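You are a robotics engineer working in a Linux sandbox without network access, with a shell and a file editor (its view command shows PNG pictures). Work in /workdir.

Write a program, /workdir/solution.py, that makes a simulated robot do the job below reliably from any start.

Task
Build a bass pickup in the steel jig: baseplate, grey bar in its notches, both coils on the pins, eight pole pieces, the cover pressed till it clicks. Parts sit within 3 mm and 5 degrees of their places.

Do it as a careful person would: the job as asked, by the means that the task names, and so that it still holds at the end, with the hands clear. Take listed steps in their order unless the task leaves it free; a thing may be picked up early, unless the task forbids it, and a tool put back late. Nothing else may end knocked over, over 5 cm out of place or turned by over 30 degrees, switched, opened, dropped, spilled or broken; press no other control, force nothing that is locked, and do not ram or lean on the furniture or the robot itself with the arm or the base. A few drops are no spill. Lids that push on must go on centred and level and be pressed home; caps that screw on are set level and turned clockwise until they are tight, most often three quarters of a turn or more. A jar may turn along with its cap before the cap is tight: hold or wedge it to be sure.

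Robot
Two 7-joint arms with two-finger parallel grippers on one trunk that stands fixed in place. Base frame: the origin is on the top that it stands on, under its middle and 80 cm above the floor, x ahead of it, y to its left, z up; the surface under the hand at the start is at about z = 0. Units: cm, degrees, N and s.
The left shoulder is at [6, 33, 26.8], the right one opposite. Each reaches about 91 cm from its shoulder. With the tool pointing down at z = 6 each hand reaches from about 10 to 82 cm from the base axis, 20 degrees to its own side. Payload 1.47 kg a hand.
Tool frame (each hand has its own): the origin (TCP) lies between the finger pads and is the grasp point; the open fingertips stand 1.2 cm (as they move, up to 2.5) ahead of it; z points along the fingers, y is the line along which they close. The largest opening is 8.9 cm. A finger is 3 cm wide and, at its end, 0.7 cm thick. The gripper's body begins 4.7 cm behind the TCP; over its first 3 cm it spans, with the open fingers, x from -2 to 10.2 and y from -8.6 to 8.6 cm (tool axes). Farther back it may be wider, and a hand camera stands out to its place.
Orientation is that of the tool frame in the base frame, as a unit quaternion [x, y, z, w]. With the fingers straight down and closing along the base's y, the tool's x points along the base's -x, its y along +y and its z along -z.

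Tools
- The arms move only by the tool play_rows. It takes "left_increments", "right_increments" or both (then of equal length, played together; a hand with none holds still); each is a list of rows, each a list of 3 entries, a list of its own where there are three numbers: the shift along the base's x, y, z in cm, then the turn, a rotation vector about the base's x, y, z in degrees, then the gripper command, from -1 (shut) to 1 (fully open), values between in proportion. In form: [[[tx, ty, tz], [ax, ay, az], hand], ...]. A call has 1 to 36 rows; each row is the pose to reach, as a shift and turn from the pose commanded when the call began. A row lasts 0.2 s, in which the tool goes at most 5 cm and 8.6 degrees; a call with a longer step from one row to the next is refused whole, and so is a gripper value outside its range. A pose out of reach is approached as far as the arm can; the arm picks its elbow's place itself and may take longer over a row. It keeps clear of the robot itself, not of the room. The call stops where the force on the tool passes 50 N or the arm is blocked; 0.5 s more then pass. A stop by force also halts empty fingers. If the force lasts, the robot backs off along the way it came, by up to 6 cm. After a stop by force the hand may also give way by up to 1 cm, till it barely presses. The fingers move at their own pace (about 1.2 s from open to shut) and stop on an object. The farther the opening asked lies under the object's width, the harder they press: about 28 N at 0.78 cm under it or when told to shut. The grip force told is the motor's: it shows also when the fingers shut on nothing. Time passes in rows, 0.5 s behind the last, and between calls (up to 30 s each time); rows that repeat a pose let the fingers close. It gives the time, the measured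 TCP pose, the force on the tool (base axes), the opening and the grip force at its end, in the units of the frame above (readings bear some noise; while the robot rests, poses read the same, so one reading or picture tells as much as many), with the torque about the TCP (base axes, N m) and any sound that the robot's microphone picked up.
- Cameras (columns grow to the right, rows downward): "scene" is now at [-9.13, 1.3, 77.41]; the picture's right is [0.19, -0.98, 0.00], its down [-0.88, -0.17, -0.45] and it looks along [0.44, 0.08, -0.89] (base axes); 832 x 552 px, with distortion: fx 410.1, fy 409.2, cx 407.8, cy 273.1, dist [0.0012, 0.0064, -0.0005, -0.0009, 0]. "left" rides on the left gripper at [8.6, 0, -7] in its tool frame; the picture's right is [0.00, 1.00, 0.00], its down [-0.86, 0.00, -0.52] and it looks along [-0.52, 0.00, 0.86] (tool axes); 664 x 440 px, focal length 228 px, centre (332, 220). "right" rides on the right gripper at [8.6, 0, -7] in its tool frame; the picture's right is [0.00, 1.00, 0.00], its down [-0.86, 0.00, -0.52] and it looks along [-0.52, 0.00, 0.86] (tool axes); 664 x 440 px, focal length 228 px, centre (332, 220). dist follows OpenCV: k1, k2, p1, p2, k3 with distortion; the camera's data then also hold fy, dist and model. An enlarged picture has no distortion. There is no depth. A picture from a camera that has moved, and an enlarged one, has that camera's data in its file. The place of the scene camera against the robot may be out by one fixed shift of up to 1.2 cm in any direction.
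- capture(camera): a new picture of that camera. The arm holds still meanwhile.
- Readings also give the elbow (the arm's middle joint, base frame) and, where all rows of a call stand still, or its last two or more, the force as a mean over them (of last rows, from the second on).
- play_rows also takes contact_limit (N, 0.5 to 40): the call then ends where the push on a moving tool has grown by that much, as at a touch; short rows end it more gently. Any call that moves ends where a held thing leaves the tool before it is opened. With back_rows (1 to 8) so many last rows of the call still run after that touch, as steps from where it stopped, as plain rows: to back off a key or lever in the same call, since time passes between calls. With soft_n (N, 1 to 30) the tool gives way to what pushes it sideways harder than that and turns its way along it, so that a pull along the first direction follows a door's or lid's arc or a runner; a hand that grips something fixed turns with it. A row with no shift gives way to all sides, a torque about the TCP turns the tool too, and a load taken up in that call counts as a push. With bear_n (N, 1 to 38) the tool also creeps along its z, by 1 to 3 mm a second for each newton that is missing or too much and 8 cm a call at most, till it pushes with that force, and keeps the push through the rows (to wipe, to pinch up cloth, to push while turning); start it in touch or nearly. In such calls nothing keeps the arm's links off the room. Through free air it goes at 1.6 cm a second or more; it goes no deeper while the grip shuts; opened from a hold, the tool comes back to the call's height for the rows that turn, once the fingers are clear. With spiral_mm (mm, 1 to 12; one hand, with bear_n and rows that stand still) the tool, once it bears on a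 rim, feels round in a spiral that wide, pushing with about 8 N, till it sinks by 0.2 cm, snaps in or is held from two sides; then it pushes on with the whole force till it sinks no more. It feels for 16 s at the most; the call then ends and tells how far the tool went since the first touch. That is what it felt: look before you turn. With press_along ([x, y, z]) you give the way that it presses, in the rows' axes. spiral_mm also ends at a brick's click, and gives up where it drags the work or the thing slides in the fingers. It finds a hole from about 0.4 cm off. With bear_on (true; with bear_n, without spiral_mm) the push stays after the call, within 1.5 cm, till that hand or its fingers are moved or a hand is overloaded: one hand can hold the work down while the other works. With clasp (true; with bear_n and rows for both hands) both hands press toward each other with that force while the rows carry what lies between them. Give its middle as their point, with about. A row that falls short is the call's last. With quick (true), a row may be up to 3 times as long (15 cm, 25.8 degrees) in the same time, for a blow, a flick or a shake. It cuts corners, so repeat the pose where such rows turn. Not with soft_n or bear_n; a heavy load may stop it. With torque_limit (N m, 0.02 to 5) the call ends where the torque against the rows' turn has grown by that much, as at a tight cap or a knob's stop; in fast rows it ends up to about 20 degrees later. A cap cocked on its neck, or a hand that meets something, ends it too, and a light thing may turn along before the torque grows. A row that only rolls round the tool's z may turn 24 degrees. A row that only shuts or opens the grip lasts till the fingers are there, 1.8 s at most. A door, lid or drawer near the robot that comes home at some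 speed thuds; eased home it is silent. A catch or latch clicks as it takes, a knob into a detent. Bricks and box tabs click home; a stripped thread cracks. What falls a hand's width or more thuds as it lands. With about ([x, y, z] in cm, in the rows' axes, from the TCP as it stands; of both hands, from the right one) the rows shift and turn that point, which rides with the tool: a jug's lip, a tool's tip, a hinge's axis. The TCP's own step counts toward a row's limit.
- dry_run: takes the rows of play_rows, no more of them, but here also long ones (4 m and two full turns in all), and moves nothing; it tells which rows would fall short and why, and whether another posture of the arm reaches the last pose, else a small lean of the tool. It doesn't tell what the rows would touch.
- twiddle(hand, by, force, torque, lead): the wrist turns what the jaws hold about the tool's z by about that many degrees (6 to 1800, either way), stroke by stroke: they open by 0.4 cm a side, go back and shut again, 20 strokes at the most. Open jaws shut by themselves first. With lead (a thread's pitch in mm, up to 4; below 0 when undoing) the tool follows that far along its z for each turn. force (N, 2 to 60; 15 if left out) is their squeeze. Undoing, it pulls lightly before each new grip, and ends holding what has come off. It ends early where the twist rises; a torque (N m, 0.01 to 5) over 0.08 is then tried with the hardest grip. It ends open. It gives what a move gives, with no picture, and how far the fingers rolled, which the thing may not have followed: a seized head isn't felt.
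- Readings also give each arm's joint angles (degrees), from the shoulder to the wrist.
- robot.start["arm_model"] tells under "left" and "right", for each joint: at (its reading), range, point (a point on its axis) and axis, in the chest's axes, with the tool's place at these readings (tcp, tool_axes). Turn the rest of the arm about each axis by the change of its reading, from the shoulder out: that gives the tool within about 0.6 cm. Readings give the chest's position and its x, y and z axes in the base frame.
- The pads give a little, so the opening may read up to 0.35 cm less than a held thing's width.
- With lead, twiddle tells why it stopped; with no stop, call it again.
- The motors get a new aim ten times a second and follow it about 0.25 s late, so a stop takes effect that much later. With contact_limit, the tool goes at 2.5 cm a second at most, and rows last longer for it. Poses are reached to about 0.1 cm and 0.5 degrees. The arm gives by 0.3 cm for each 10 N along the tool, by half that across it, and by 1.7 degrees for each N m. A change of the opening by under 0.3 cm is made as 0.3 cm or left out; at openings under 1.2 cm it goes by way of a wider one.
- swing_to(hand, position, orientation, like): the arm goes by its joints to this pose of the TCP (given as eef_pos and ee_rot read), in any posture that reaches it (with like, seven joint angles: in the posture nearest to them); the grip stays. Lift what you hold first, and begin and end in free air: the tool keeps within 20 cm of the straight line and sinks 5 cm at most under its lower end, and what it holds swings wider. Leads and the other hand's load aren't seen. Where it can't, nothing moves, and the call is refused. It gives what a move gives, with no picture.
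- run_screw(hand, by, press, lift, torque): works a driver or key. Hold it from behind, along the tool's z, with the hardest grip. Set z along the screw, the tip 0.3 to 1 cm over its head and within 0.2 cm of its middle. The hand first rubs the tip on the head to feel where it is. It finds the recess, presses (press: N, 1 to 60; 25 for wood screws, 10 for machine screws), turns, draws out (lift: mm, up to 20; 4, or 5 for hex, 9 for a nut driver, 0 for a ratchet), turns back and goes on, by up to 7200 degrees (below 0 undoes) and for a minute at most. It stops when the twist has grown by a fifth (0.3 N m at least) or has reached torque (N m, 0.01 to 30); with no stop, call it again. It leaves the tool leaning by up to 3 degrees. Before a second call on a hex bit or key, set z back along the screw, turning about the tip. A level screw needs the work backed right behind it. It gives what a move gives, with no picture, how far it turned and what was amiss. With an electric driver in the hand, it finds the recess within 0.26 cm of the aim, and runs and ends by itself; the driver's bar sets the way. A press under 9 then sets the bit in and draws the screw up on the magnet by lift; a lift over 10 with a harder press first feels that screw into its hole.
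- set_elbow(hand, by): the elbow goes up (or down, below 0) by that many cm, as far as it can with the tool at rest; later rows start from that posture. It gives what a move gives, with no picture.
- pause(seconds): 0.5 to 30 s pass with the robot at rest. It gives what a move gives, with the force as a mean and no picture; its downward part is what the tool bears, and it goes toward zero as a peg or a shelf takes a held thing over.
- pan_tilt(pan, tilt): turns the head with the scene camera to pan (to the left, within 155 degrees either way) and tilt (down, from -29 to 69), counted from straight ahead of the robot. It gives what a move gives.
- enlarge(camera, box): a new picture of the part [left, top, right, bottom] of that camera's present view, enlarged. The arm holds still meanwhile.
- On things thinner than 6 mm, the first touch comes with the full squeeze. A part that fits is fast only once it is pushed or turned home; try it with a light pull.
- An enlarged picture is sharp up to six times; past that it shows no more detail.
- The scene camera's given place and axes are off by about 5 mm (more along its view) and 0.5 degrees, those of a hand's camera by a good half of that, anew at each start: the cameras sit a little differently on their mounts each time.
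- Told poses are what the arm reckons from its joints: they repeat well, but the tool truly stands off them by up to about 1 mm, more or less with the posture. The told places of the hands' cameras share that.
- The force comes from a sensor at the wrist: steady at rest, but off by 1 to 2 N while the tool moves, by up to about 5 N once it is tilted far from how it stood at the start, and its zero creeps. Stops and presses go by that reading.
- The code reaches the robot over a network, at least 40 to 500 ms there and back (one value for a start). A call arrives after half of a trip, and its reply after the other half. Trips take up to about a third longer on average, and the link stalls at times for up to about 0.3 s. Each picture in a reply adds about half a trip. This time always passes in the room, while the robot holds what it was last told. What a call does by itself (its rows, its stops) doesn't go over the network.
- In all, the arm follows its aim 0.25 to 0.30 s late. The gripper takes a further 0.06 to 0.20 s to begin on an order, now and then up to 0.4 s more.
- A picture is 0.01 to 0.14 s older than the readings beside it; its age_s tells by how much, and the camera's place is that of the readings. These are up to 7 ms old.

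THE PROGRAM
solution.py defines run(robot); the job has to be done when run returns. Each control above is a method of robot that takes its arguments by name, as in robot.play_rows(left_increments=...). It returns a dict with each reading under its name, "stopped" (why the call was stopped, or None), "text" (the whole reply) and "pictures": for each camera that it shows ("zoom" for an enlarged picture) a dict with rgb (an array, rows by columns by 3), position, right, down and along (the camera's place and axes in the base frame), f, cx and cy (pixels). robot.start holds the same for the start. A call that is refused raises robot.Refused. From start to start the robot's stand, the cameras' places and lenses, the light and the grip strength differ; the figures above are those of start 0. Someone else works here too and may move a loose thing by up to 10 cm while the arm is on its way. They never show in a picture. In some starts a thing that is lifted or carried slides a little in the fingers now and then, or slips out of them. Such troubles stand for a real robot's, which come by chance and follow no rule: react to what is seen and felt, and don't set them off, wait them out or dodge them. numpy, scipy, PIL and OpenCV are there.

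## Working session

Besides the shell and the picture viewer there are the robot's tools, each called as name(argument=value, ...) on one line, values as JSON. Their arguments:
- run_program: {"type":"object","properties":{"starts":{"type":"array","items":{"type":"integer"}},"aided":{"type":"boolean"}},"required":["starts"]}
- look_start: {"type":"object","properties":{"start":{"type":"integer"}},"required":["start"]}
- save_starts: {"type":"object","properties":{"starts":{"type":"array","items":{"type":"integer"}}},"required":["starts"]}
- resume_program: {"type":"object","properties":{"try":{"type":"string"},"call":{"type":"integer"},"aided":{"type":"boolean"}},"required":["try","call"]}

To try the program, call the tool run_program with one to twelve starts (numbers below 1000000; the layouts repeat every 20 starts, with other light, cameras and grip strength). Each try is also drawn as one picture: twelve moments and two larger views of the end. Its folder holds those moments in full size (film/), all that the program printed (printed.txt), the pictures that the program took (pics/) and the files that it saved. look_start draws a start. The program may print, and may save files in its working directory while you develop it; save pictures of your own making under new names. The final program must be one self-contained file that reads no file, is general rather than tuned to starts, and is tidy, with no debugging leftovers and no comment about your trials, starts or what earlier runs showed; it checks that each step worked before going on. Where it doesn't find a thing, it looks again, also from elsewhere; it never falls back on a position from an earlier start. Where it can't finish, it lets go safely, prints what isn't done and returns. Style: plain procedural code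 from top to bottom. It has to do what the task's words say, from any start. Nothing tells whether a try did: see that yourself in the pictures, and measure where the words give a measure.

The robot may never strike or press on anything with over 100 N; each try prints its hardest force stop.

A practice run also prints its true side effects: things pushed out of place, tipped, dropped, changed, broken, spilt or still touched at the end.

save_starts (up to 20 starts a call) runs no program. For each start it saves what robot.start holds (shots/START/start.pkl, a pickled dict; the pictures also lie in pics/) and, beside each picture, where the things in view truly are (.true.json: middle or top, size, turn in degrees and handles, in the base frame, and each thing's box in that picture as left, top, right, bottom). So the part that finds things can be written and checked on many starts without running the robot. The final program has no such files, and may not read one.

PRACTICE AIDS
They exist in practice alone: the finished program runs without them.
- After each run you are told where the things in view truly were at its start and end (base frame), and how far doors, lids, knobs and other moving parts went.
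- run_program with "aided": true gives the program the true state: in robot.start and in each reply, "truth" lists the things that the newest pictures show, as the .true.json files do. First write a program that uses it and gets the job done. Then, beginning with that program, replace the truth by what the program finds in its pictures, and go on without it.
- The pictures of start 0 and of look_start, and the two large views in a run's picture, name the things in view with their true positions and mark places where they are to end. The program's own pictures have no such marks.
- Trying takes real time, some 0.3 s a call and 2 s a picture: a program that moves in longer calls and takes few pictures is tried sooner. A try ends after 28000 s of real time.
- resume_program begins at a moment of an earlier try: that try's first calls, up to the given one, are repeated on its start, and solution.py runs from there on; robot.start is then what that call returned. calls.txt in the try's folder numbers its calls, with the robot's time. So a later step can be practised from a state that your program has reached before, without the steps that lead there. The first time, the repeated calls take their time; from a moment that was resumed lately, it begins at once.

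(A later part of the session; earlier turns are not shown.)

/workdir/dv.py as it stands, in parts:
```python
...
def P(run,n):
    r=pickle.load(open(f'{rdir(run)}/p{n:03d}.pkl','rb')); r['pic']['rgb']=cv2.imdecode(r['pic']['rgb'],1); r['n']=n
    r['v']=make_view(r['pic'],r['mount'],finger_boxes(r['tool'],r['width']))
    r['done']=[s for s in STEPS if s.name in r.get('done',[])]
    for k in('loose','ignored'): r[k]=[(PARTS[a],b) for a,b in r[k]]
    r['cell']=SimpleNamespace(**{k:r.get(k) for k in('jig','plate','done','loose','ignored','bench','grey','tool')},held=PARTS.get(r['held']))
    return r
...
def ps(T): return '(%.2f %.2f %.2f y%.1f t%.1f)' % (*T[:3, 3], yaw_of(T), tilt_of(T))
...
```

```bash
cd /workdir && cat src/e_find.py src/f_job.py src/z_dev.py
```

```text
# ---------------------------------------------------------------- finding things

LEVEL_SLACK = (0.3, 0.3, 0.5, 0.2, 0.2, 3)
RESTING_SLACK = (0.3, 0.3, 0.01, 0.05, 0.05, 3)


def best_fit(part, guesses, views, slack, reach, screens=()):
    return max((fit(part, guess, views, slack, reach, screens) for guess in guesses), key=lambda found: found[1])


def flat(pose):
    return level(pose[:3, 3], yaw_of(pose))


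def colour_at(views, pose, points):
    return np.median([sample(view["rgb"], project(view, place_points(pose, points))) for view in views], axis=(0, 1))


def spot_jig(cell):
    """Roughly where the jig stands, as seen from the head."""
    for pan in (0, 25, -25):
        centre = np.array((30 * np.cos(np.radians(pan)), 30 * np.sin(np.radians(pan)) + 4, 1.5))
        command(cell, "pan_tilt", pan=pan, tilt=63)
        whole = make_view(command(cell, "capture", camera="scene")["pictures"]["scene"])
        box = zoom_box(whole, corners_of(pose_of(centre), (30, 50, 3)))
        view = make_view(command(cell, "enlarge", camera="scene", box=box)["pictures"]["zoom"])
        pose, support = best_fit(JIG, search(JIG, view, centre, 18, range(0, 180, 3)), [view], LEVEL_SLACK, 0.4)
        if support > 0.6:
            return facing(flat(pose))
    raise Stuck("the jig is not in sight")


def measure_jig(cell, rough):
    """See the jig from all sides and feel its height; that also calibrates the hand camera."""
    views, poses = [], []
    for height, turn, radius in ((17, 0, 4), (9.5, -90, 1.5), (9.5, 0, 1.5), (9.5, 90, 1.5), (9.5, 180, 1.5), (13, 90, 1.5)):
        travel(cell, rough @ level((0, 0, height), turn) @ DOWN, WIDE_OPEN)
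        view = photograph(cell, moved(rough, z=1), JIG["size"] + (radius, radius, -1))
        guesses = search(JIG, view, rough[:3, 3], radius, yaw_of(rough) + np.array([-2, 0, 2]))
        pose, support = best_fit(JIG, guesses, [view], (0.3, 0.3, 0.4, 0.7, 0.7, 1), 0.3)
        if support > 0.6:
            views.append(view)
            poses.append(pose)
            rough = level(np.mean([pose[:3, 3] for pose in poses], axis=0), yaw_of(pose))
    if len(views) < 4:
        raise Stuck("the jig can't be measured")
    on_rim = moved(rough, z=2.2 + fingertip(6.6)) @ DOWN
    travel(cell, moved(on_rim, z=1.5), 6.6)
    if move(cell, moved(on_rim, z=-1.5), step=0.1, contact_limit=2.5):
        raise Stuck("the jig can't be felt where it is seen")
    cell.bench = cell.tool[2, 3] - fingertip(cell.width) - 2.21
    move(cell, at_height(cell.tool, cell.bench + 10))
    cell.mount, pose = calibrate(JIG, views, poses, cell.bench)
    cell.jig = flat(pose)
    cell.plate = moved(cell.jig, z=1.86)
    cell.grey = colour_at(views, pose, [(x, y, 2.2) for x in (-6, 6) for y in (-3, 0, 3)])


def built_things(cell):
    return [(JIG, cell.jig), *((step.part, cell.plate @ step.place) for step in cell.done)]


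def built_solids(cell):
    return [box for thing in built_things(cell) for box in solids_of(*thing)]


def is_taken(cell, part, pose):
    """Whether a part at this pose would be one that is known already, or lie inside one."""
    middle = solids_of(part, pose)[0][0][:3, 3]
    things = [*cell.loose, *cell.ignored, *built_things(cell)]
    return any(other is part and apart(pose, place) < 0.8 and abs(pose[2, 3] - place[2, 3]) < 1 for other, place in things) or \
        any(np.all(np.abs(place_points(inverse(box), middle)) < half + (0.2, 0.2, 0.05))
            for thing in things for box, half in solids_of(*thing))


def is_genuine(cell, part, pose, views):
    """Tell the bar from strips of wood by its grey, and the cover from a finished pickup by its empty holes."""
    if part is BAR:
        red, _, blue = colour_at(views, pose, [(x, 0, 0.6) for x in range(-3, 4)]) / cell.grey
        return abs(np.log(red / blue)) < 0.15
    if part is COVER and apart(pose, cell.jig) > 4:
        holes, face = (colour_at(views, pose, [(x, y, 2.2) for x in HOLES for y in rows]).sum()
                       for rows in ((-ROW, ROW), (-2.3, 0, 2.3)))
        return holes < 1.3 * face
    return True


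def survey(cell, centre, parts, heights, radius=14):
    """Look down on an area from two places, and note the loose parts that lie there at these heights."""
    stand = level((*centre[:2, 3], cell.bench + 8 + 0.9 * radius), 90) @ DOWN
    outward = stand[:2, 3] - SHOULDER[:2, 3]
    stand[:2, 3] = SHOULDER[:2, 3] + unit(outward) * np.clip(np.linalg.norm(outward), NEAREST + 2, FARTHEST - 10)
    views = []
    for side in (0, 8):
        travel(cell, moved(stand, x=side), WIDE_OPEN)
        views.append(photograph(cell, at_height(centre, cell.bench), (2 * radius, 2 * radius, 2)))
    for part in parts:
        yaws, count = ([90], 24) if part is POLE else (range(0, 180, 10), 8) if part is FALLEN_POLE else (range(0, 180, 4), 4)
        found = [fit(part, guess, views, LEVEL_SLACK, 0.3) for height in heights for view in views
                 for guess in search(part, view, (*centre[:2, 3], cell.bench + height), radius, yaws, count)]
        for pose, support in sorted(found, key=lambda one: -one[1]):
            if support > 0.7 and not is_taken(cell, part, pose):
                if abs(pose[2, 3] - cell.bench) < 0.25:
                    pose = at_height(flat(pose), cell.bench)
                (cell.loose if is_genuine(cell, part, pose, views) else cell.ignored).append((part, pose))


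def take_stock(cell):
    """Find the parts on both sides of the jig. Where the flat ones lie, there will be room later."""
    for end in (-20, 20):
        survey(cell, cell.jig @ pose_of((end, 0, 0)), (COVER, PLATE, COIL, BAR, POLE), [0.3])
    cell.spots = [at_height(flat(pose), cell.bench) for kind in (PLATE, COIL) for part, pose in cell.loose if part is kind]


def choose_part(cell, kind, lost_at):
    """Take the nearest loose part of a kind off the list, looking for it first if it is lost."""
    kinds, jig = [POLE, FALLEN_POLE] if kind is POLE else [kind], cell.jig
    near = jig if lost_at is None else lost_at
    areas = [moved(jig, x, y) for x in (0, 18, -14) for y in (0, -20, 20, -38, 38)]
    for area in [lost_at, *sorted(areas, key=lambda area: apart(area, near))]:
        if area is not None:
            survey(cell, area, kinds, (0.3, 2.2, 3.6, -1.3), radius=11)
        choice = [k for k, (part, _) in enumerate(cell.loose) if any(part is one for one in kinds)]
        if choice:
            return cell.loose.pop(min(choice, key=lambda k: apart(cell.loose[k][1], near)))
    raise Stuck(f"no {kind['name']} can be found")


# ---------------------------------------------------------------- the steps of the job

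def step_of(name, part, place, depth, entry, enough):
    """`place` is the part's seat on the baseplate. The fingertips reach `depth` under the part's top.
    Aimed amiss, it lands `entry` above its seat; it may be let go once it is down to `enough`."""
    return SimpleNamespace(name=name, part=part, place=pose_of(place), depth=depth, entry=entry, enough=enough)


POLE_STEPS = [step_of(f"pole piece {n + 1}", POLE, (x, y, 0.4), 0.9, 1.85, 1.5)
              for n, (x, y) in enumerate(product(HOLES, (-ROW, ROW)))]
STEPS = [step_of("baseplate", PLATE, (0, 0, 0), 1.72, 0.35, 0.5),
         step_of("bar", BAR, (0, 0, 0.4), 0.47, 0.57, 0.28),
         step_of("first coil", COIL, (0, -ROW, 0.99), 0.9, 0.82, 0.4),
         step_of("second coil", COIL, (0, ROW, 0.99), 0.42, 0.82, 0.62),
         *POLE_STEPS,
         step_of("cover", COVER, (0, 0, 0.4), 1.7, 1.85, 0.35)]


def is_done(cell, step):
    return any(step is other for other in cell.done)


def look_at(cell, part, pose, radius):
    """The pose of a part that should lie within `radius` of `pose`, or None if it doesn't."""
    view = photograph(cell, pose, part["size"] + (2 * radius, 2 * radius, 0))
    yaws = yaw_of(pose) + np.array([0] if part is POLE else [-8, -4, 0, 4, 8])
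    guesses = [pose, *search(part, view, pose[:3, 3], radius, yaws, 2)]
    seen, support = best_fit(part, guesses, [view], RESTING_SLACK, 0.2, built_solids(cell))
    return seen if support > 0.6 else None


def pick(cell, part, pose, depth):
    """Grip a loose part across its width. Returns its pose in the tool's frame, or None if it isn't there."""
    length, width, height = part["size"]
    folded = apart(pose, SHOULDER) < NEAREST
    pose = facing(pose, folded)
    travel(cell, moved(flat(pose), z=height + 6.5) @ DOWN, width + 0.9, folded)
    pose = look_at(cell, part, pose, 1.0)
    if pose is None:
        return None
    for along, play in ((0, 0.9), (0, 0.45), (-2, 0.45), (2, 0.45)):
        along, lean = (-1.4, -3) if part is FALLEN_POLE else (along, 0)
        grasp = flat(pose @ pose_of((along, 0, height - depth))) @ pose_of((0, 0, fingertip(width)), (0, lean, 0)) @ DOWN
        travel(cell, moved(grasp, z=depth + 1), width + play, folded)
        if not move(cell, grasp, step=0.25, contact_limit=3):
            move(cell, moved(cell.tool, z=fingertip(width) - fingertip(cell.width) + 0.08))
        seen = look_at(cell, part, pose, 0.5)
        if seen is None or apart(seen, pose) > 0.4:
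            return None
        if cell.tool[2, 3] < grasp[2, 3] + 0.2:
            set_fingers(cell, width - 1)
            if abs(cell.width - width) > 0.3:
                return None
            cell.held = part
            grip = inverse(cell.tool @ DOWN) @ seen
            return DOWN @ pose_of(grip[:3, 3] * (1, 0, 1), (0, difference(grip, np.eye(4))[1][1], 0))
    return None


def carry(cell, grip, goal):
    """Lift the held part clear of its neighbours and bring it to `goal`."""
    start, hand = cell.tool @ grip, goal @ inverse(grip)
    height = max(cell.tool[2, 3] + max(0, cell.bench + 3.4 - start[2, 3]), hand[2, 3])
    move(cell, at_height(cell.tool, height), step=1.2)
    move(cell, at_height(hand, height), hand, hand, step=2)


def measure_grip(cell, part, grip):
    """The held part's pose in the tool's frame, which changes if it slides; None if it isn't seen."""
    expected = cell.tool @ grip
    view = photograph(cell, moved(expected, z=-0.4), part["size"] + (1.5, 1.5, 0.4))
    slack, tips = ((0.04, 0.04, 0.1, 1, 2, 0.1), [0]) if part is WHOLE_POLE else ((0.15, 0.05, 0.1, 0.5, 2, 0.3), [0, -6, 6])
    pose, support = best_fit(part, [expected @ pose_of((x, 0, 0)) for x in (0, -0.1, 0.1)], [view], slack, 0.12)
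    if support < 0.7:
        guesses = [moved(expected, z=-slide) @ pose_of(turn=(0, tip, 0)) for slide in np.arange(0, 1, 0.15) for tip in tips]
        pose, support = best_fit(part, [pose, *guesses], [view], slack, 0.15)
    return inverse(cell.tool) @ pose if support > 0.5 else None


def set_aside(cell, grip):
    """Put the held part down where another has left room, to take it up afresh."""
    part = cell.held
    spot = next((spot for spot in cell.spots if apart(spot, SHOULDER) > NEAREST + 1
                 and all(apart(spot, pose) > 5 for _, pose in cell.loose)), None)
    if spot is None:
        raise Stuck(f"there is no room to put the {part['name']} down")
    spot = facing(spot, cell.folded)
    carry(cell, grip, moved(spot, z=3))
    move(cell, moved(spot, z=-0.5) @ inverse(grip), step=0.2, contact_limit=3)
    pose = at_height(flat(cell.tool @ grip), cell.bench)
    let_go(cell)
    cell.loose.append((part, pose))


def lower_into(cell, step, grip):
    """Lower the held part into its seat, feeling round for it if it lands on a rim. Returns whether it went in."""
    goal = cell.plate @ step.place @ inverse(grip)
    move(cell, moved(goal, z=step.entry + 0.9), moved(goal, z=step.entry + 0.25), step=0.25, contact_limit=4)
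    move(cell, at_height(goal, cell.tool[2, 3]), moved(goal, z=-0.3), step=0.1, contact_limit=6)
    if step.enough < cell.tool[2, 3] - goal[2, 3] < step.entry + 0.3:
        command(cell, "play_rows", left_increments=rows_of([cell.tool] * 2, cell.tool, cell.opening),
                bear_n=8, spiral_mm=3, press_along=[0, 0, -1])
    return cell.tool[2, 3] - goal[2, 3] < step.enough


def put_in(cell, step, grip):
    """Bring the held part over its seat, see how it sits in the fingers, and lower it in."""
    part = WHOLE_POLE if step.part is POLE else step.part
    upright = STOOD_UP if cell.held is FALLEN_POLE else np.eye(4)
    seen = grip @ upright
    for _ in range(2):
        carry(cell, seen, moved(cell.plate @ step.place, z=step.entry + 1.3))
        seen = measure_grip(cell, part, seen)
        if seen is None or tilt_of(cell.tool @ seen) > 6:
            break
        if lower_into(cell, step, seen):
            if part is COVER:
                move(cell, moved(cell.tool, z=-1.3), step=0.1, contact_limit=30)
            return let_go(cell)
    set_aside(cell, grip)


def inspect(cell, steps):
    """Measure the jig and what it holds anew, and note which of these steps' parts are in their seats."""
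    views = []
    for side in (-3.5, 3.5):
        travel(cell, cell.jig @ pose_of((2.5, side, 10)) @ DOWN, cell.opening)
        views.append(photograph(cell, moved(cell.jig, z=2), (14.8, 9.2, 2)))
    known = [step for step in STEPS if is_done(cell, step) or step is steps[0]]
    stack = joined([(step.part, step.place) for step in known])
    jig, support = fit(JIG, cell.jig, views, RESTING_SLACK, 0.25, solids_of(stack, cell.plate))
    if support < 0.6:
        raise Stuck("the jig has moved")
    plate = at_height(flat(jig @ inverse(cell.jig) @ cell.plate), cell.plate[2, 3])
    cell.jig = at_height(flat(jig), cell.bench)
    guesses = [plate @ pose_of((x, 0, 0)) for x in (0, -0.12, 0.12)]
    seen, support = best_fit(stack, guesses, views, (0.1, 0.1, 0.02, 0.05, 0.05, 1), 0.12, solids_of(JIG, cell.jig))
    cell.plate = flat(seen) if support > 0.5 and apart(seen, cell.jig) < 0.3 else plate
    cell.done = [step for step in cell.done if not any(step is other for other in steps)]
    for step in steps:
        if is_seated(cell, step, views):
            cell.done.append(step)


def is_seated(cell, step, views):
    seat = cell.plate @ step.place
    slack = (0.06, 0.06, 0.15, 0.5, 0.5, 0.1) if step.part is POLE else (0.1, 0.1, 0.15, 1, 1, 1)
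    seen, support = fit(step.part, seat, views, slack, 0.15, built_solids(cell))
    shift, turn = difference(seen, seat)
    if step.part is POLE:
        top, coil = (colour_at(views, seat, [(r * np.cos(a), r * np.sin(a), z) for a in range(12)])
                     for r, z in ((0.25, 2.2), (0.8, 1.85)))
        support *= top[2] > 1.15 * coil[2]
    return support > 0.6 and np.abs(shift).max() < 0.2 and np.linalg.norm(turn) < 2.5


def build(cell):
    lost_at, setbacks = None, 0
    while len(cell.done) < len(STEPS):
        due = [step for step in STEPS if not is_done(cell, step)]
        part, pose = choose_part(cell, due[0].part, lost_at)
        step = due[-2] if part is FALLEN_POLE else due[0]
        lost_at = None
        try:
            grip = pick(cell, part, pose, step.depth)
            if grip is None:
                lost_at = pose
                let_go(cell)
            elif cell.folded or tilt_of(cell.tool @ grip) > 5:
                set_aside(cell, grip)
            else:
                put_in(cell, step, grip)
                lost_at = cell.tool
        except Slipped:
            lost_at = cell.tool
            let_go(cell)
        if apart(cell.tool, cell.jig) < 9:
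            inspect(cell, [step, *(other for other in POLE_STEPS if step.part is POLE and other is not step)])
        if is_done(cell, step):
            lost_at, setbacks = None, 0
        elif (setbacks := setbacks + 1) > 9:
            raise Stuck(f"the {step.name} doesn't go into its place")


def run(robot):
    tool, lens = hand_pose(robot.start, "left"), make_view(robot.start["pictures"]["left"])
    cell = SimpleNamespace(robot=robot, tool=tool, lens=lens, seat=inverse(tool) @ lens["told"], mount=np.eye(4),
                           width=WIDE_OPEN, opening=WIDE_OPEN, folded=False, held=None, clicked=False,
                           bench=0.0, grey=None, jig=None, plate=None, done=[], loose=[], ignored=[], spots=[])
    try:
        rough = spot_jig(cell)
        right = hand_pose(robot.start, "right")
        parked = right.copy()
        parked[:3, 3] = (44, rough[1, 3] - 30, 55)
        command(cell, "play_rows", right_increments=rows_of(path_through(right, [parked], 4.5), right, WIDE_OPEN))
        swing(cell, (*rough[:2, 3], 28), folded=False)
        measure_jig(cell, rough)
        take_stock(cell)
        build(cell)
        print("The pickup is built.", "clicked" if cell.clicked else "no click")
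    except (Stuck, robot.Refused) as reason:
        print(f"Stopped: {reason}. Not done:", ", ".join(step.name for step in STEPS if not is_done(cell, step)))
    let_go(cell)
    move(cell, at_height(cell.tool, cell.bench + 22))


# ================= DEV ONLY
import sys as _sys, pickle as _pickle, time as _time, traceback as _tb
_D = dict(n=0, t=0, F=None, truth=None, cell=None, ev=[])
def _log(*a):
    if _D['F'] is None: _D['F'] = open('log.txt', 'w')
    print(f"{_D['t']:.0f}", *a, file=_D['F'], flush=True)
def _p(T): return '(%.2f %.2f %.2f y%.1f t%.1f)' % (*T[:3, 3], yaw_of(T), tilt_of(T)) if T is not None else 'None'
def _who(k=2):
    f = _sys._getframe(k); o = []
    while f and len(o) < 2:
        n = f.f_code.co_name
        if not n.startswith(('_', '<')) and n not in ('move', 'command', 'best_fit', 'photograph', 'fit'): o.append(n)
        f = f.f_back
    return '<'.join(o)
_command, _photograph, _fit, _best_fit, _survey, _inspect, _run, _genuine, _lower, _choose = command, photograph, fit, best_fit, survey, inspect, run, is_genuine, lower_into, choose_part
def command(cell, control, **a):
    _D['cell'] = cell
    if 'spiral_mm' in a: _D['spiral'] = cell.tool
    t0 = _time.time()
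    try: r = _command(cell, control, **a)
    except Slipped:
        _log('SLIPPED', _who(), _p(cell.tool)); _D['ev'].append('slip@%d' % _D['t']); raise
    k = control[:4] + ('C' if 'contact_limit' in a else ''); _D.setdefault('real', {}); _D['real'][k] = _D['real'].get(k, 0) + _time.time() - t0
    _D['t'] = r.get('t', _D['t']); _D['truth'] = r.get('truth'); _D['r'] = r
    if control == 'enlarge': _D['pic'] = r['pictures']['zoom']
    if 'left_eef_pos' in r:
        _log('   .', _who(), control if control != 'play_rows' else '', _p(cell.tool @ DOWN), 'w', cell.width, 'F', r['left_wrist_force'], (r['stopped'] or '')[15:60].replace('(left hand): the ', ''), [l for l in r['text'].splitlines() if 'heard' in l] or '', np.round(r['left_joint angles']).astype(int).tolist())
    return r
def photograph(cell, pose, size):
    v = _photograph(cell, pose, size); _D['n'] += 1; v['n'] = _D['n']; who = _who()
    _log('PIC', _D['n'], who)
    pic = {**_D['pic'], 'rgb': cv2.imencode('.jpg', np.asarray(_D['pic']['rgb'], np.uint8), [1, 97, cv2.IMWRITE_JPEG_SAMPLING_FACTOR, cv2.IMWRITE_JPEG_SAMPLING_FACTOR_444])[1]}
    _pickle.dump(dict(pic=pic, tool=cell.tool, width=cell.width, mount=cell.mount, pose=pose, size=size, who=who, truth=_D['truth'], bench=cell.bench, grey=cell.grey, held=cell.held and cell.held['name'],
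                      jig=cell.jig, plate=cell.plate, done=[s.name for s in cell.done], loose=[(p['name'], T) for p, T in cell.loose], ignored=[(p['name'], T) for p, T in cell.ignored]), open('p%03d.pkl' % _D['n'], 'wb'))
    return v
def fit(part, guess, views, slack, reach=0.15, screens=()):
    p, s = _fit(part, guess, views, slack, reach, screens); who = _who()
    if not _D.get('quiet') and not who.startswith('survey'):
        d, a = difference(p, guess); _log('  fit', who, part['name'], '%.2f' % s, _p(p), 'd', np.round(d, 2), np.round(a, 1))
    _D.setdefault('sup', {})[tuple(p[:2, 3])] = s; _D['last'] = (p, s)
    return p, s
def best_fit(part, guesses, views, slack, reach, screens=()):
    _D['quiet'] = 1; p, s = _best_fit(part, guesses, views, slack, reach, screens); _D['quiet'] = 0
    d, a = difference(p, guesses[0]); _log('  best', _who(), part['name'], '%.2f' % s, _p(p), 'd', np.round(d, 2), np.round(a, 1))
    return p, s
def is_genuine(cell, part, pose, views):
    g = _genuine(cell, part, pose, views); _log('  found', part['name'], '%.2f' % _D['sup'].get(tuple(pose[:2, 3]), 0), _p(pose), 'ok' if g else 'IGNORED'); return g
def lower_into(cell, step, grip):
    _D['spiral'] = None; ok = _lower(cell, step, grip); d = ((cell.tool @ grip) - cell.plate @ step.place)[:3, 3]
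    _log('LOWER', step.name, ok, 'off', np.round(d, 2), 'SPIRAL from %s' % np.round((_D['spiral'] @ grip - cell.plate @ step.place)[:3, 3], 2) if _D['spiral'] is not None else '')
    if _D['spiral'] is not None or not ok: _D['ev'].append(step.name.replace(' piece ', '') + (':spiral' if ok else ':FAIL'))
    return ok
_seated = is_seated
def is_seated(cell, step, views):
    _D['quiet'] = step.part is POLE; ok = _seated(cell, step, views); _D['quiet'] = 0
    if step.part is POLE:
        top, coil = (colour_at(views, cell.plate @ step.place, [(r * np.cos(a), r * np.sin(a), z) for a in range(12)]) for r, z in ((0.25, 2.2), (0.8, 1.85)))
        _log('  pole', step.name[-1], int(ok), '%.2f' % _D['last'][1], np.round(_D['last'][0][:3, 3] - (cell.plate @ step.place)[:3, 3], 2), 'blue %.2f' % (top[2] / coil[2]), top.astype(int), coil.astype(int))
    return ok
def choose_part(cell, kind, lost_at):
    if lost_at is not None: _D['ev'].append('lost:%s@%d' % (kind['name'], _D['t']))
    r = _choose(cell, kind, lost_at); _log('CHOSE', r[0]['name'], _p(r[1])); return r
def run(robot):
    t0 = _time.time()
    try: _run(robot)
    except Exception: print(_tb.format_exc()[-700:])
    _log('REAL', {k: round(v) for k, v in _D['real'].items()}, 'cpu', round(_time.process_time()))
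    print('t', _D['t'], 'real', round(_time.time() - t0), 'pics', _D['n'], ' '.join(_D['ev']))
```

```bash
cd /workdir && ls runs | tail -5; cd runs/019_start4* && ls | head -20; grep -v '   \. ' log.txt | cut -c1-170 | head -150
```

```text
016_start25
017_start4
018_start4
019_start4
019_start5
calls.txt
film
film.png
log.txt
p001.pkl
p002.pkl
p003.pkl
p004.pkl
p005.pkl
p006.pkl
p007.pkl
p008.pkl
p009.pkl
p010.pkl
p011.pkl
p012.pkl
p013.pkl
p014.pkl
p015.pkl
p016.pkl
1   best spot_jig<run jig 0.97 (29.38 7.95 2.44 y90.2 t0.3) d [-0.44 -0.07  0.94] [-0.  -0.3  0.2]
9 PIC 1 measure_jig<run
9   best measure_jig<run jig 0.83 (28.28 8.00 1.69 y90.3 t1.4) d [-0.1   0.33 -0.76] [1.4 0.  0.2]
14 PIC 2 measure_jig<run
14   best measure_jig<run jig 0.95 (27.87 8.33 1.63 y90.3 t0.4) d [ 0.02 -0.02 -0.06] [ 0.1 -0.4 -0. ]
18 PIC 3 measure_jig<run
18   best measure_jig<run jig 0.87 (28.33 8.13 1.60 y90.3 t0.5) d [-0.03  0.01 -0.06] [ 0.5  0.1 -0. ]
21 PIC 4 measure_jig<run
21   best measure_jig<run jig 0.85 (28.57 8.57 1.61 y90.7 t0.5) d [-0.03 -0.02 -0.03] [-0.5 -0.   0.4]
25 PIC 5 measure_jig<run
25   best measure_jig<run jig 0.96 (28.10 8.74 1.56 y90.4 t0.7) d [ 0.04 -0.04 -0.08] [-0.7 -0.1 -0.3]
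29 PIC 6 measure_jig<run
29   best measure_jig<run jig 0.82 (28.55 8.55 1.64 y90.7 t0.7) d [ 0.04 -0.01  0.03] [-0.6 -0.3  0.3]
42 PIC 7 survey<take_stock
43 PIC 8 survey<take_stock
43   found bar 0.71 (28.64 0.91 1.63 y176.7 t0.0) IGNORED
43   found pole piece 0.77 (20.95 -3.71 1.63 y90.0 t0.0) ok
43   found pole piece 0.73 (25.17 -3.89 1.63 y90.0 t0.0) ok
43   found pole piece 0.72 (20.80 -7.91 1.63 y90.0 t0.0) ok
43   found pole piece 0.70 (30.36 -6.31 1.89 y90.0 t0.0) ok
56 PIC 9 survey<take_stock
57 PIC 10 survey<take_stock
57   found baseplate 0.71 (34.83 31.23 1.63 y88.2 t0.0) ok
57   found coil 0.78 (26.86 31.48 1.63 y88.1 t0.0) ok
57   found bar 0.75 (20.91 31.87 2.32 y88.2 t0.0) ok
57 CHOSE baseplate (34.83 31.23 1.63 y88.2 t0.0)
68 PIC 11 look_at<pick
68   best look_at<pick baseplate 0.91 (34.77 31.49 1.64 y88.3 t0.0) d [-0.07  0.26  0.  ] [ 0.  -0.   0.1]
73 PIC 12 look_at<pick
73   best look_at<pick baseplate 0.94 (34.77 31.52 1.65 y88.3 t0.0) d [0.   0.03 0.01] [0. 0. 0.]
79 PIC 13 measure_grip<put_in
79   best measure_grip<put_in baseplate 0.86 (28.23 8.46 5.16 y87.5 t0.3) d [ 0.02 -0.01  0.03] [-0.1  0.1 -0.8]
83 LOWER baseplate True off [0.06 0.01 0.32] 
87 PIC 14 inspect<build
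88 PIC 15 inspect<build
88   fit inspect<build jig 0.72 (28.17 8.51 1.65 y88.4 t0.0) d [-0.06  0.06  0.02] [-0. -0. -0.]
88   best inspect<build stack 0.69 (28.19 8.33 3.49 y88.1 t0.0) d [ 0.03 -0.18 -0.01] [-0.  -0.  -0.2]
88   fit is_seated<is_seated baseplate 0.70 (28.19 8.33 3.49 y88.1 t0.1) d [ 0.  0. -0.] [-0.1 -0.1 -0. ]
88 CHOSE bar (20.91 31.87 2.32 y88.2 t0.0)
98 PIC 16 look_at<pick
98   best look_at<pick bar 0.95 (20.83 31.39 2.32 y-91.7 t0.0) d [-0.08 -0.48  0.  ] [-0.   0.   0.1]
101 PIC 17 look_at<pick
101   best look_at<pick bar 0.98 (20.83 31.38 2.32 y-91.5 t0.0) d [ 0.   -0.01  0.  ] [-0.  -0.   0.1]
113 CHOSE bar (34.79 31.16 1.63 y-91.9 t0.0)
120 PIC 18 look_at<pick
120   best look_at<pick bar 1.00 (34.85 31.30 1.63 y86.4 t0.0) d [0.07 0.15 0.  ] [-0.  -0.  -1.6]
123 PIC 19 look_at<pick
123   best look_at<pick bar 0.99 (34.84 31.34 1.64 y86.4 t0.0) d [-0.01  0.04  0.  ] [ 0. -0. -0.]
130 PIC 20 measure_grip<put_in
130   best measure_grip<put_in bar 0.62 (28.18 8.31 5.72 y88.3 t0.0) d [-0.04  0.03 -0.  ] [ 0.4 -0.  -0. ]
130   best measure_grip<put_in bar 0.64 (28.26 8.28 5.28 y87.9 t7.6) d [ 0.08 -0.03 -0.45] [ 7.5 -0.1 -0.4]
143 PIC 21 survey<choose_part
144 PIC 22 survey<choose_part
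144 CHOSE bar (34.87 31.22 1.63 y88.3 t0.0)
152 PIC 23 look_at<pick
152   best look_at<pick bar 1.00 (34.90 31.18 1.63 y86.6 t0.0) d [ 0.03 -0.04 -0.  ] [-0.   0.  -1.7]
155 PIC 24 look_at<pick
155   best look_at<pick bar 0.98 (34.93 31.22 1.64 y86.6 t0.0) d [0.03 0.04 0.  ] [ 0. -0.  0.]
162 PIC 25 measure_grip<put_in
162   best measure_grip<put_in bar 0.61 (28.14 8.28 5.77 y88.2 t0.6) d [-0.04 -0.   -0.01] [ 0.3 -0.  -0.1]
162   best measure_grip<put_in bar 0.65 (28.15 8.27 5.82 y88.2 t6.9) d [ 0.01 -0.01  0.06] [ 6.7 -0.2 -0. ]
174 PIC 26 survey<choose_part
176 PIC 27 survey<choose_part
176 CHOSE bar (34.95 31.16 1.63 y88.2 t0.0)
183 PIC 28 look_at<pick
183   best look_at<pick bar 1.00 (34.95 31.11 1.63 y86.5 t0.0) d [-0.   -0.05 -0.  ] [-0.  -0.  -1.8]
186 PIC 29 look_at<pick
186   best look_at<pick bar 0.98 (34.95 31.14 1.64 y86.5 t0.0) d [0.01 0.04 0.  ] [ 0. -0.  0.]
193 PIC 30 measure_grip<put_in
193   best measure_grip<put_in bar 0.62 (28.19 8.33 5.76 y88.4 t0.4) d [-0.02  0.01 -0.  ] [ 0.4 -0.  -0. ]
193   best measure_grip<put_in bar 0.65 (28.19 8.29 5.78 y88.3 t5.8) d [ 0.01 -0.04  0.01] [ 5.5 -0.2 -0. ]
215 LOWER bar True off [0.11 0.23 0.01] SPIRAL from [-0.   -0.01  0.39]
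219 PIC 31 inspect<build
220 PIC 32 inspect<build
220   fit inspect<build jig 0.72 (28.17 8.58 1.65 y88.3 t0.0) d [0.   0.07 0.02] [-0.   0.  -0.1]
220   best inspect<build stack 0.73 (28.24 8.39 3.51 y88.3 t0.0) d [ 0.04 -0.01  0.03] [-0.  -0.   0.2]
220   fit is_seated<is_seated bar 0.87 (28.25 8.40 3.91 y88.2 t0.5) d [ 0.01  0.01 -0.  ] [-0.1 -0.5 -0.1]
220 CHOSE coil (26.86 31.48 1.63 y88.1 t0.0)
223 PIC 33 look_at<pick
223   best look_at<pick coil 0.93 (26.83 31.51 1.64 y88.3 t0.0) d [-0.03  0.03  0.  ] [ 0.  -0.   0.2]
227 PIC 34 look_at<pick
227   best look_at<pick coil 0.89 (26.79 31.54 1.65 y88.3 t0.0) d [-0.04  0.02  0.01] [ 0. -0. -0.]
234 PIC 35 measure_grip<put_in
234   best measure_grip<put_in coil 0.48 (29.52 8.43 6.57 y88.3 t1.2) d [-0.01  0.07 -0.03] [ 1.  -0.  -0.3]
234   best measure_grip<put_in coil 0.53 (29.52 8.43 6.57 y87.9 t1.3) d [0. 0. 0.] [ 0.1 -0.  -0.3]
250 LOWER first coil True off [-0.11 -0.76  0.12] SPIRAL from [ 0.03 -0.05  0.76]
253 PIC 36 inspect<build
254 PIC 37 inspect<build
254   fit inspect<build jig 0.67 (28.20 8.57 1.64 y88.4 t0.0) d [ 0.03 -0.01  0.01] [-0.  -0.   0.2]
254   best inspect<build stack 0.48 (28.19 8.45 3.51 y88.1 t0.0) d [-0.07  0.07 -0.  ] [-0.  -0.  -0.3]
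254   fit is_seated<is_seated coil 0.30 (29.39 8.31 4.46 y89.0 t0.4) d [-0.12 -0.04 -0.05] [0.4 0.2 0.6]
256 PIC 38 survey<choose_part
258 PIC 39 survey<choose_part
265 PIC 40 survey<choose_part
266 PIC 41 survey<choose_part
273 PIC 42 survey<choose_part
275 PIC 43 survey<choose_part
282 PIC 44 survey<choose_part
284 PIC 45 survey<choose_part
292 PIC 46 survey<choose_part
293 PIC 47 survey<choose_part
301 PIC 48 survey<choose_part
303 PIC 49 survey<choose_part
311 PIC 50 survey<choose_part
312 PIC 51 survey<choose_part
320 PIC 52 survey<choose_part
321 PIC 53 survey<choose_part
330 PIC 54 survey<choose_part
331 PIC 55 survey<choose_part
338 PIC 56 survey<choose_part
340 PIC 57 survey<choose_part
348 PIC 58 survey<choose_part
350 PIC 59 survey<choose_part
359 PIC 60 survey<choose_part
361 PIC 61 survey<choose_part
370 PIC 62 survey<choose_part
372 PIC 63 survey<choose_part
378 PIC 64 survey<choose_part
380 PIC 65 survey<choose_part
388 PIC 66 survey<choose_part
389 PIC 67 survey<choose_part
397 PIC 68 survey<choose_part
398 PIC 69 survey<choose_part
406 REAL {'pan_': 1, 'capt': 1, 'enla': 43, 'play': 253, 'swin': 6, 'playC': 36} cpu 119
```

```bash
cd /workdir && cat dv.py sh.py; grep REAL runs/019_start5/log.txt
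```

```text
import glob,pickle,os,sys,time
for f in ('a_head','b_shapes','c_vision','d_arm','e_find','f_job'): exec(open(f'/workdir/src/{f}.py').read())
PARTS={p['name']:p for p in (JIG,PLATE,BAR,COIL,POLE,COVER,FALLEN_POLE)}
def rundir(s): return sorted(glob.glob(f'/workdir/runs/01[45]_start{s}'))[-1]
def recs(d,tag):
    d=rundir(d) if isinstance(d,int) else '/workdir/runs/'+d
    return [pickle.load(open(f,'rb')) for f in sorted(glob.glob(f'{d}/z*_{tag}.pkl'))]
def tool(r):
    T=pose_of(r['pos']); T[:3,:3]=Rotation.from_quat(r['rot']).as_matrix(); return T
def vw(r,mount=np.eye(4)): return make_view(r['pic'],mount,finger_boxes(tool(r),r['width']))
def tr(r,name,near=None):
    T=r['truth']; T=T['things'] if isinstance(T,dict) else T
    c=[t for t in T if t['name'].endswith(name)]
    if near is None: near=np.array(r['pos'])-[0,0,2]
    return min(c,key=lambda t:np.linalg.norm(np.array(t['centre'])[:len(near)]-near)) if c else None
def rdir(run): return sorted(glob.glob(f'/workdir/runs/*{run}'))[-1]
def P(run,n):
    r=pickle.load(open(f'{rdir(run)}/p{n:03d}.pkl','rb')); r['pic']['rgb']=cv2.imdecode(r['pic']['rgb'],1); r['n']=n
    r['v']=make_view(r['pic'],r['mount'],finger_boxes(r['tool'],r['width']))
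    r['done']=[s for s in STEPS if s.name in r.get('done',[])]
    for k in('loose','ignored'): r[k]=[(PARTS[a],b) for a,b in r[k]]
    r['cell']=SimpleNamespace(**{k:r.get(k) for k in('jig','plate','done','loose','ignored','bench','grey','tool')},held=PARTS.get(r['held']))
    return r
def pics(run,who=''):
    return [int(l.split()[2]) for l in open(rdir(run)+'/log.txt') if ' PIC ' in l and who in l]
def draw(view,items,scale=1):
    im=cv2.resize(view['rgb'].astype(np.uint8)[:,:,::-1],None,fx=scale,fy=scale,interpolation=cv2.INTER_CUBIC).copy()
    for it in items:
        part,pose=it[:2]
        P,_=visible_edges(part,pose,view,it[2] if len(it)>2 else ())
        if len(P):
          for u in (project(view,place_points(pose,P))+.5)*scale-.5: cv2.circle(im,(int(round(u[0]*16)),int(round(u[1]*16))),12,(0,255,0),-1,cv2.LINE_AA,4)
    return im
def sheet(ims,cols,out='/workdir/v/a.png',sc=1):
    ims=[cv2.resize(i,(int(664*sc),int(440*sc)),interpolation=cv2.INTER_AREA) for i in ims]
    while len(ims)%cols: ims.append(np.zeros_like(ims[0]))
    cv2.imwrite(out,np.vstack([np.hstack(ims[i:i+cols]) for i in range(0,len(ims),cols)]))
def ps(T): return '(%.2f %.2f %.2f y%.1f t%.1f)' % (*T[:3, 3], yaw_of(T), tilt_of(T))
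np.set_printoptions(precision=3,suppress=True,linewidth=160)
from dv import *
run,cols,sc=sys.argv[1],int(sys.argv[2]),float(sys.argv[3]); ims=[]
for n in sys.argv[4:]:
    rr,_,k=n.rpartition(':'); r=P(rr or run,int(k)); im=draw(r['v'],[]); cv2.putText(im,n+' '+r['who'],(5,20),0,.7,(0,0,255),2); ims.append(im)
sheet(ims,cols,sc=sc)
470 REAL {'pan_': 1, 'capt': 1, 'enla': 52, 'play': 267, 'swin': 6, 'playC': 119} cpu 37
```

```bash
cd /workdir && python sh.py 019_start4 3 0.9 8 10 20 35 36 37
```

```text
(no output)
```

View /workdir/v/a.png

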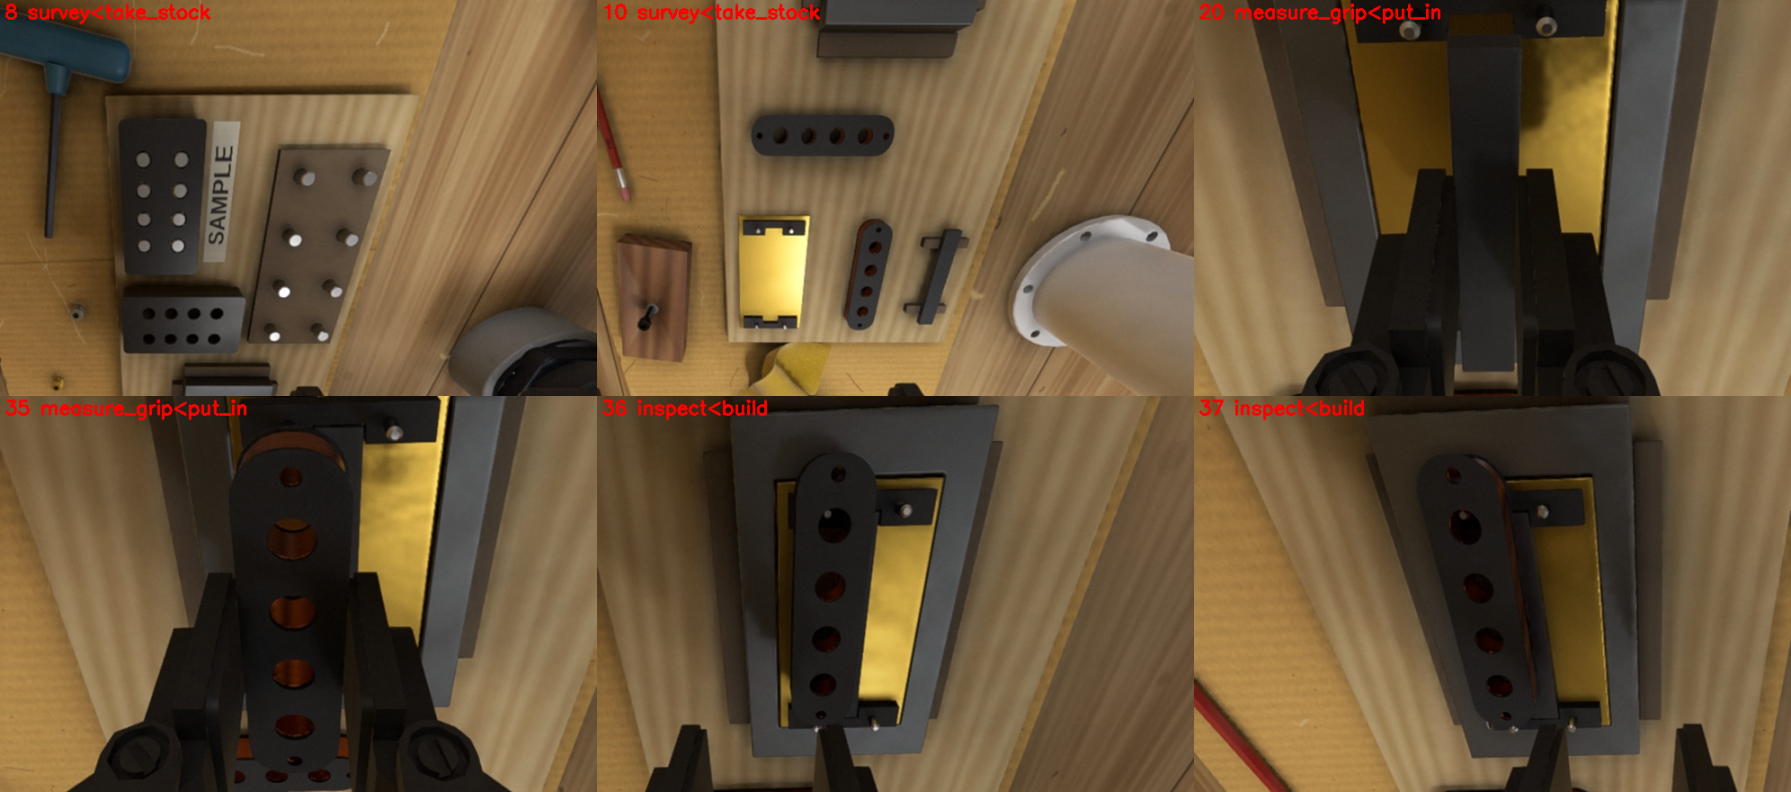

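```bash
cd /workdir && cat > t10.py <<'E'
from dv import *
for run in ('017_start4','018_start4','019_start4','019_start5'):
    try:
        r=P(run,7); m=r['mount']; print(run, m[:3,3], Rotation.from_matrix(m[:3,:3]).as_rotvec(degrees=True), ps(r['jig']))
    except Exception as e: print(run,e)
E
python t10.py; cat runs/019_start4/printed.txt | head; cat ba.py | head -60; ls shots | head -30; ls runs
```

```text
017_start4 'jig'
018_start4 'jig'
019_start4 [0.446 0.38  0.168] [ 0.224 -1.181  1.631] (28.23 8.44 1.63 y88.4 t0.0)
019_start5 [-0.208  0.137 -0.238] [ 0.159  0.167 -0.106] (28.22 3.49 1.61 y90.3 t0.0)
Stopped: no coil can be found. Not done: first coil, second coil, pole piece 1, pole piece 2, pole piece 3, pole piece 4, pole piece 5, pole piece 6, pole piece 7, pole piece 8, cover
t 406.1 real 456 pics 69 lost:bar@141 lost:bar@173 bar:spiral first coil:spiral lost:coil@254
from dv import *
from scipy.spatial import cKDTree
def wall(e):
    e=e.copy(); e[:,6:9]=0; return e
def coil(p):
    L,W,H=p['L'],p['W'],p['H']
    E=[rim(L,W,W/2,H),wall(rim(L,W,W/2,H-p['F'],-1)),rim(L,W,W/2,0,-1),rim(L,W,W/2,p['F0'])]
    E+=[circle(p['D'],H,at=(x*p['s'],0),hole=True) for x in (-1.5,-.5,.5,1.5)]+[circle(p['d'],H,at=(x*p['a'],0),hole=True) for x in(-1,1)]
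    E[3]=wall(E[3])
    return shape('coil',(L,W,H),E)
def cover(p):
    L,W,H=p['L'],p['W'],p['H']
    E=[rim(L,W,p['r'],H),rim(L,W,p['r'],0,-1)]
    E+=[circle(p['D'],H,at=(x*p['s'],y*p['t']),hole=True) for x in (-1.5,-.5,.5,1.5) for y in(-1,1)]
    return shape('cover',(L,W,H),E)
def jig(p):
    return shape('jig',(14,8.4,2.2),[rim(p['L'],p['W'],0,p['H']),rim(p['l'],p['w'],.05,p['h'],hole=True),wall(rim(p['l2'],p['w2'],0,p['h2'],hole=True))])
def plate(p):
    E=[rim(p['L'],p['W'],0,p['T']),rim(p['L'],p['W'],0,0,-1)]; S=[]
    a,b,w,n,c=p['a'],p['b'],p['w'],p['n'],p['c']
    for s in(-1,1):
        O=[(a,-w),(b,-w),(b,w),(a,w),(a,n),(c,n),(c,-n),(a,-n),(a,-w)]
        for u,v in zip(O,O[1:]):
            u,v=s*np.array(u),s*np.array(v); out=(*(unit(v-u)[::-1]*(1,-1)),0)
            E+=[line((*u,p['B']),(*v,p['B']),(0,0,1),out),line((*u,p['T']),(*v,p['T']),(0,0,0),out)]
        for t in(-1,1):
            E.append(circle(p['d'],p['P'],at=(s*p['x'],t*p['y'])))
            S.append(block((b-a-.04,w-n-.04,p['B']-.02),(s*(a+b)/2,t*(w+n)/2,0)))
        S.append(block((b-c-.04,2*n+.1,p['B']-.02),(s*(b+c)/2,0,0)))
    return shape('plate',(10.2,5.6,1.8),E,S)
def pole(p):
    return shape('pole',(1,1,2.2),[circle(p['d'],p['H'],spacing=.08),circle(p['D'],p['H']-p['c'],spacing=.08)],[block((.6,.6,p['H']-.01))])
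M=dict(coil=(coil,dict(L=9.6,W=2.4,H=1.27,F=.15,F0=.15,D=1.03,d=.44,s=1.9,a=4.3)),cover=(cover,dict(L=10.2,W=5.6,H=2.2,r=.41,D=1.1,s=1.9,t=1.25)),
 calib=(jig,dict(L=13.96,W=8.36,H=2.19,l=10.4,w=5.8,h=2.19,l2=10.35,w2=5.75,h2=1.85)),
 plate=(plate,dict(L=10.18,W=5.58,T=.3,a=3.78,b=4.96,w=2.5,n=.68,c=4.28,B=.88,d=.26,P=1.8,x=4.3,y=1.25)),pole=(pole,dict(d=.77,D=.95,H=2.2,c=.09)))
NM=dict(calib='jig',coil='coil',cover='cover',plate='plate',pole='piece')
if __name__=='__main__':
  S=['016_start21','016_start24','016_start25']; O=[]; mount={}
  for s in S:
    J=jig(M['calib'][1]); V=[];Ps=[]
    for r in recs(s,'calib'):
        v=vw(r); t=tr(r,'jig'); g=level((*t['centre'][:2],1.6),90)
        p,sup=max([fit(J,p,[v],(.3,.3,.4,.7,.7,1),.3) for p in search(J,v,g[:3,3],1.2,[90],3)],key=lambda a:a[1]); V.append(v); Ps.append(p)
    mount[s],_=calibrate(J,V,Ps,1.6); print(s,mount[s][:3,3],difference(mount[s],np.eye(4))[1])
    for k in M:
        R=recs(s,k); t=tr(R[0],NM[k]); V=[vw(r,mount[s]) for r in R]
        p,sup=fit(M[k][0](M[k][1]),level((*t['centre'][:2],1.6),t['yaw']),V,(.3,.3,.001,.001,.001,1),.25)
        O.append(dict(s=s,k=k,V=V,p=p,off=np.zeros((len(V),3)),rot=np.zeros((len(V),3))))
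  idx={}
  def ix(*k): return idx.setdefault(k,len(idx))
  P0={k:dict(M[k][1]) for k in M}
  for it in range(5):
    A=np.zeros((900,900)); b=np.zeros(900); stat={}
    for oi,o in enumerate(O):
        build,par=M[o['k']]; part=build(par); tree=cKDTree(part['edges'][:,:3]); keys=list(par)
        D=[(build({**par,k:par[k]+1e-6})['edges'][:,:3]-part['edges'][:,:3])/1e-6 for k in keys]
        for vi,v in enumerate(o['V']):
            def cam(m=np.zeros(6),d=np.zeros(3)): return {**v,'camera':moved(v['told'],*(o['off'][vi]+d))@mount[o['s']]@pose_of(m[:3],m[3:])}
            pk=edge_peaks(part,o['p'],cam(),.1); g,w=edge_matches(pk,o['p'],.05 if it<2 else .025); now=edge_positions(pk,o['p']); _,j=tree.query(pk['points'])
            stat.setdefault(o['k'],[]).append((w.mean(),np.sqrt((w*g*g).sum()/w.sum())/pk['scale']))
0
1
10
11
12
13
14
15
16
17
18
19
2
3
4
5
6
7
8
9
002_start0
003_start0
004_start0
005_start0
006_start0
007_start0
008_start0
008_start1
008_start2
008_start3
009_start1
009_start2
010_start2
011_start1
012_start1
013_start1
014_start1
014_start2
014_start3
015_start10
015_start11
015_start12
015_start13
015_start14
015_start15
015_start4
015_start5
015_start6
015_start7
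015_start8
015_start9
016_start21
016_start24
016_start25
017_start4
018_start4
019_start4
019_start5
```

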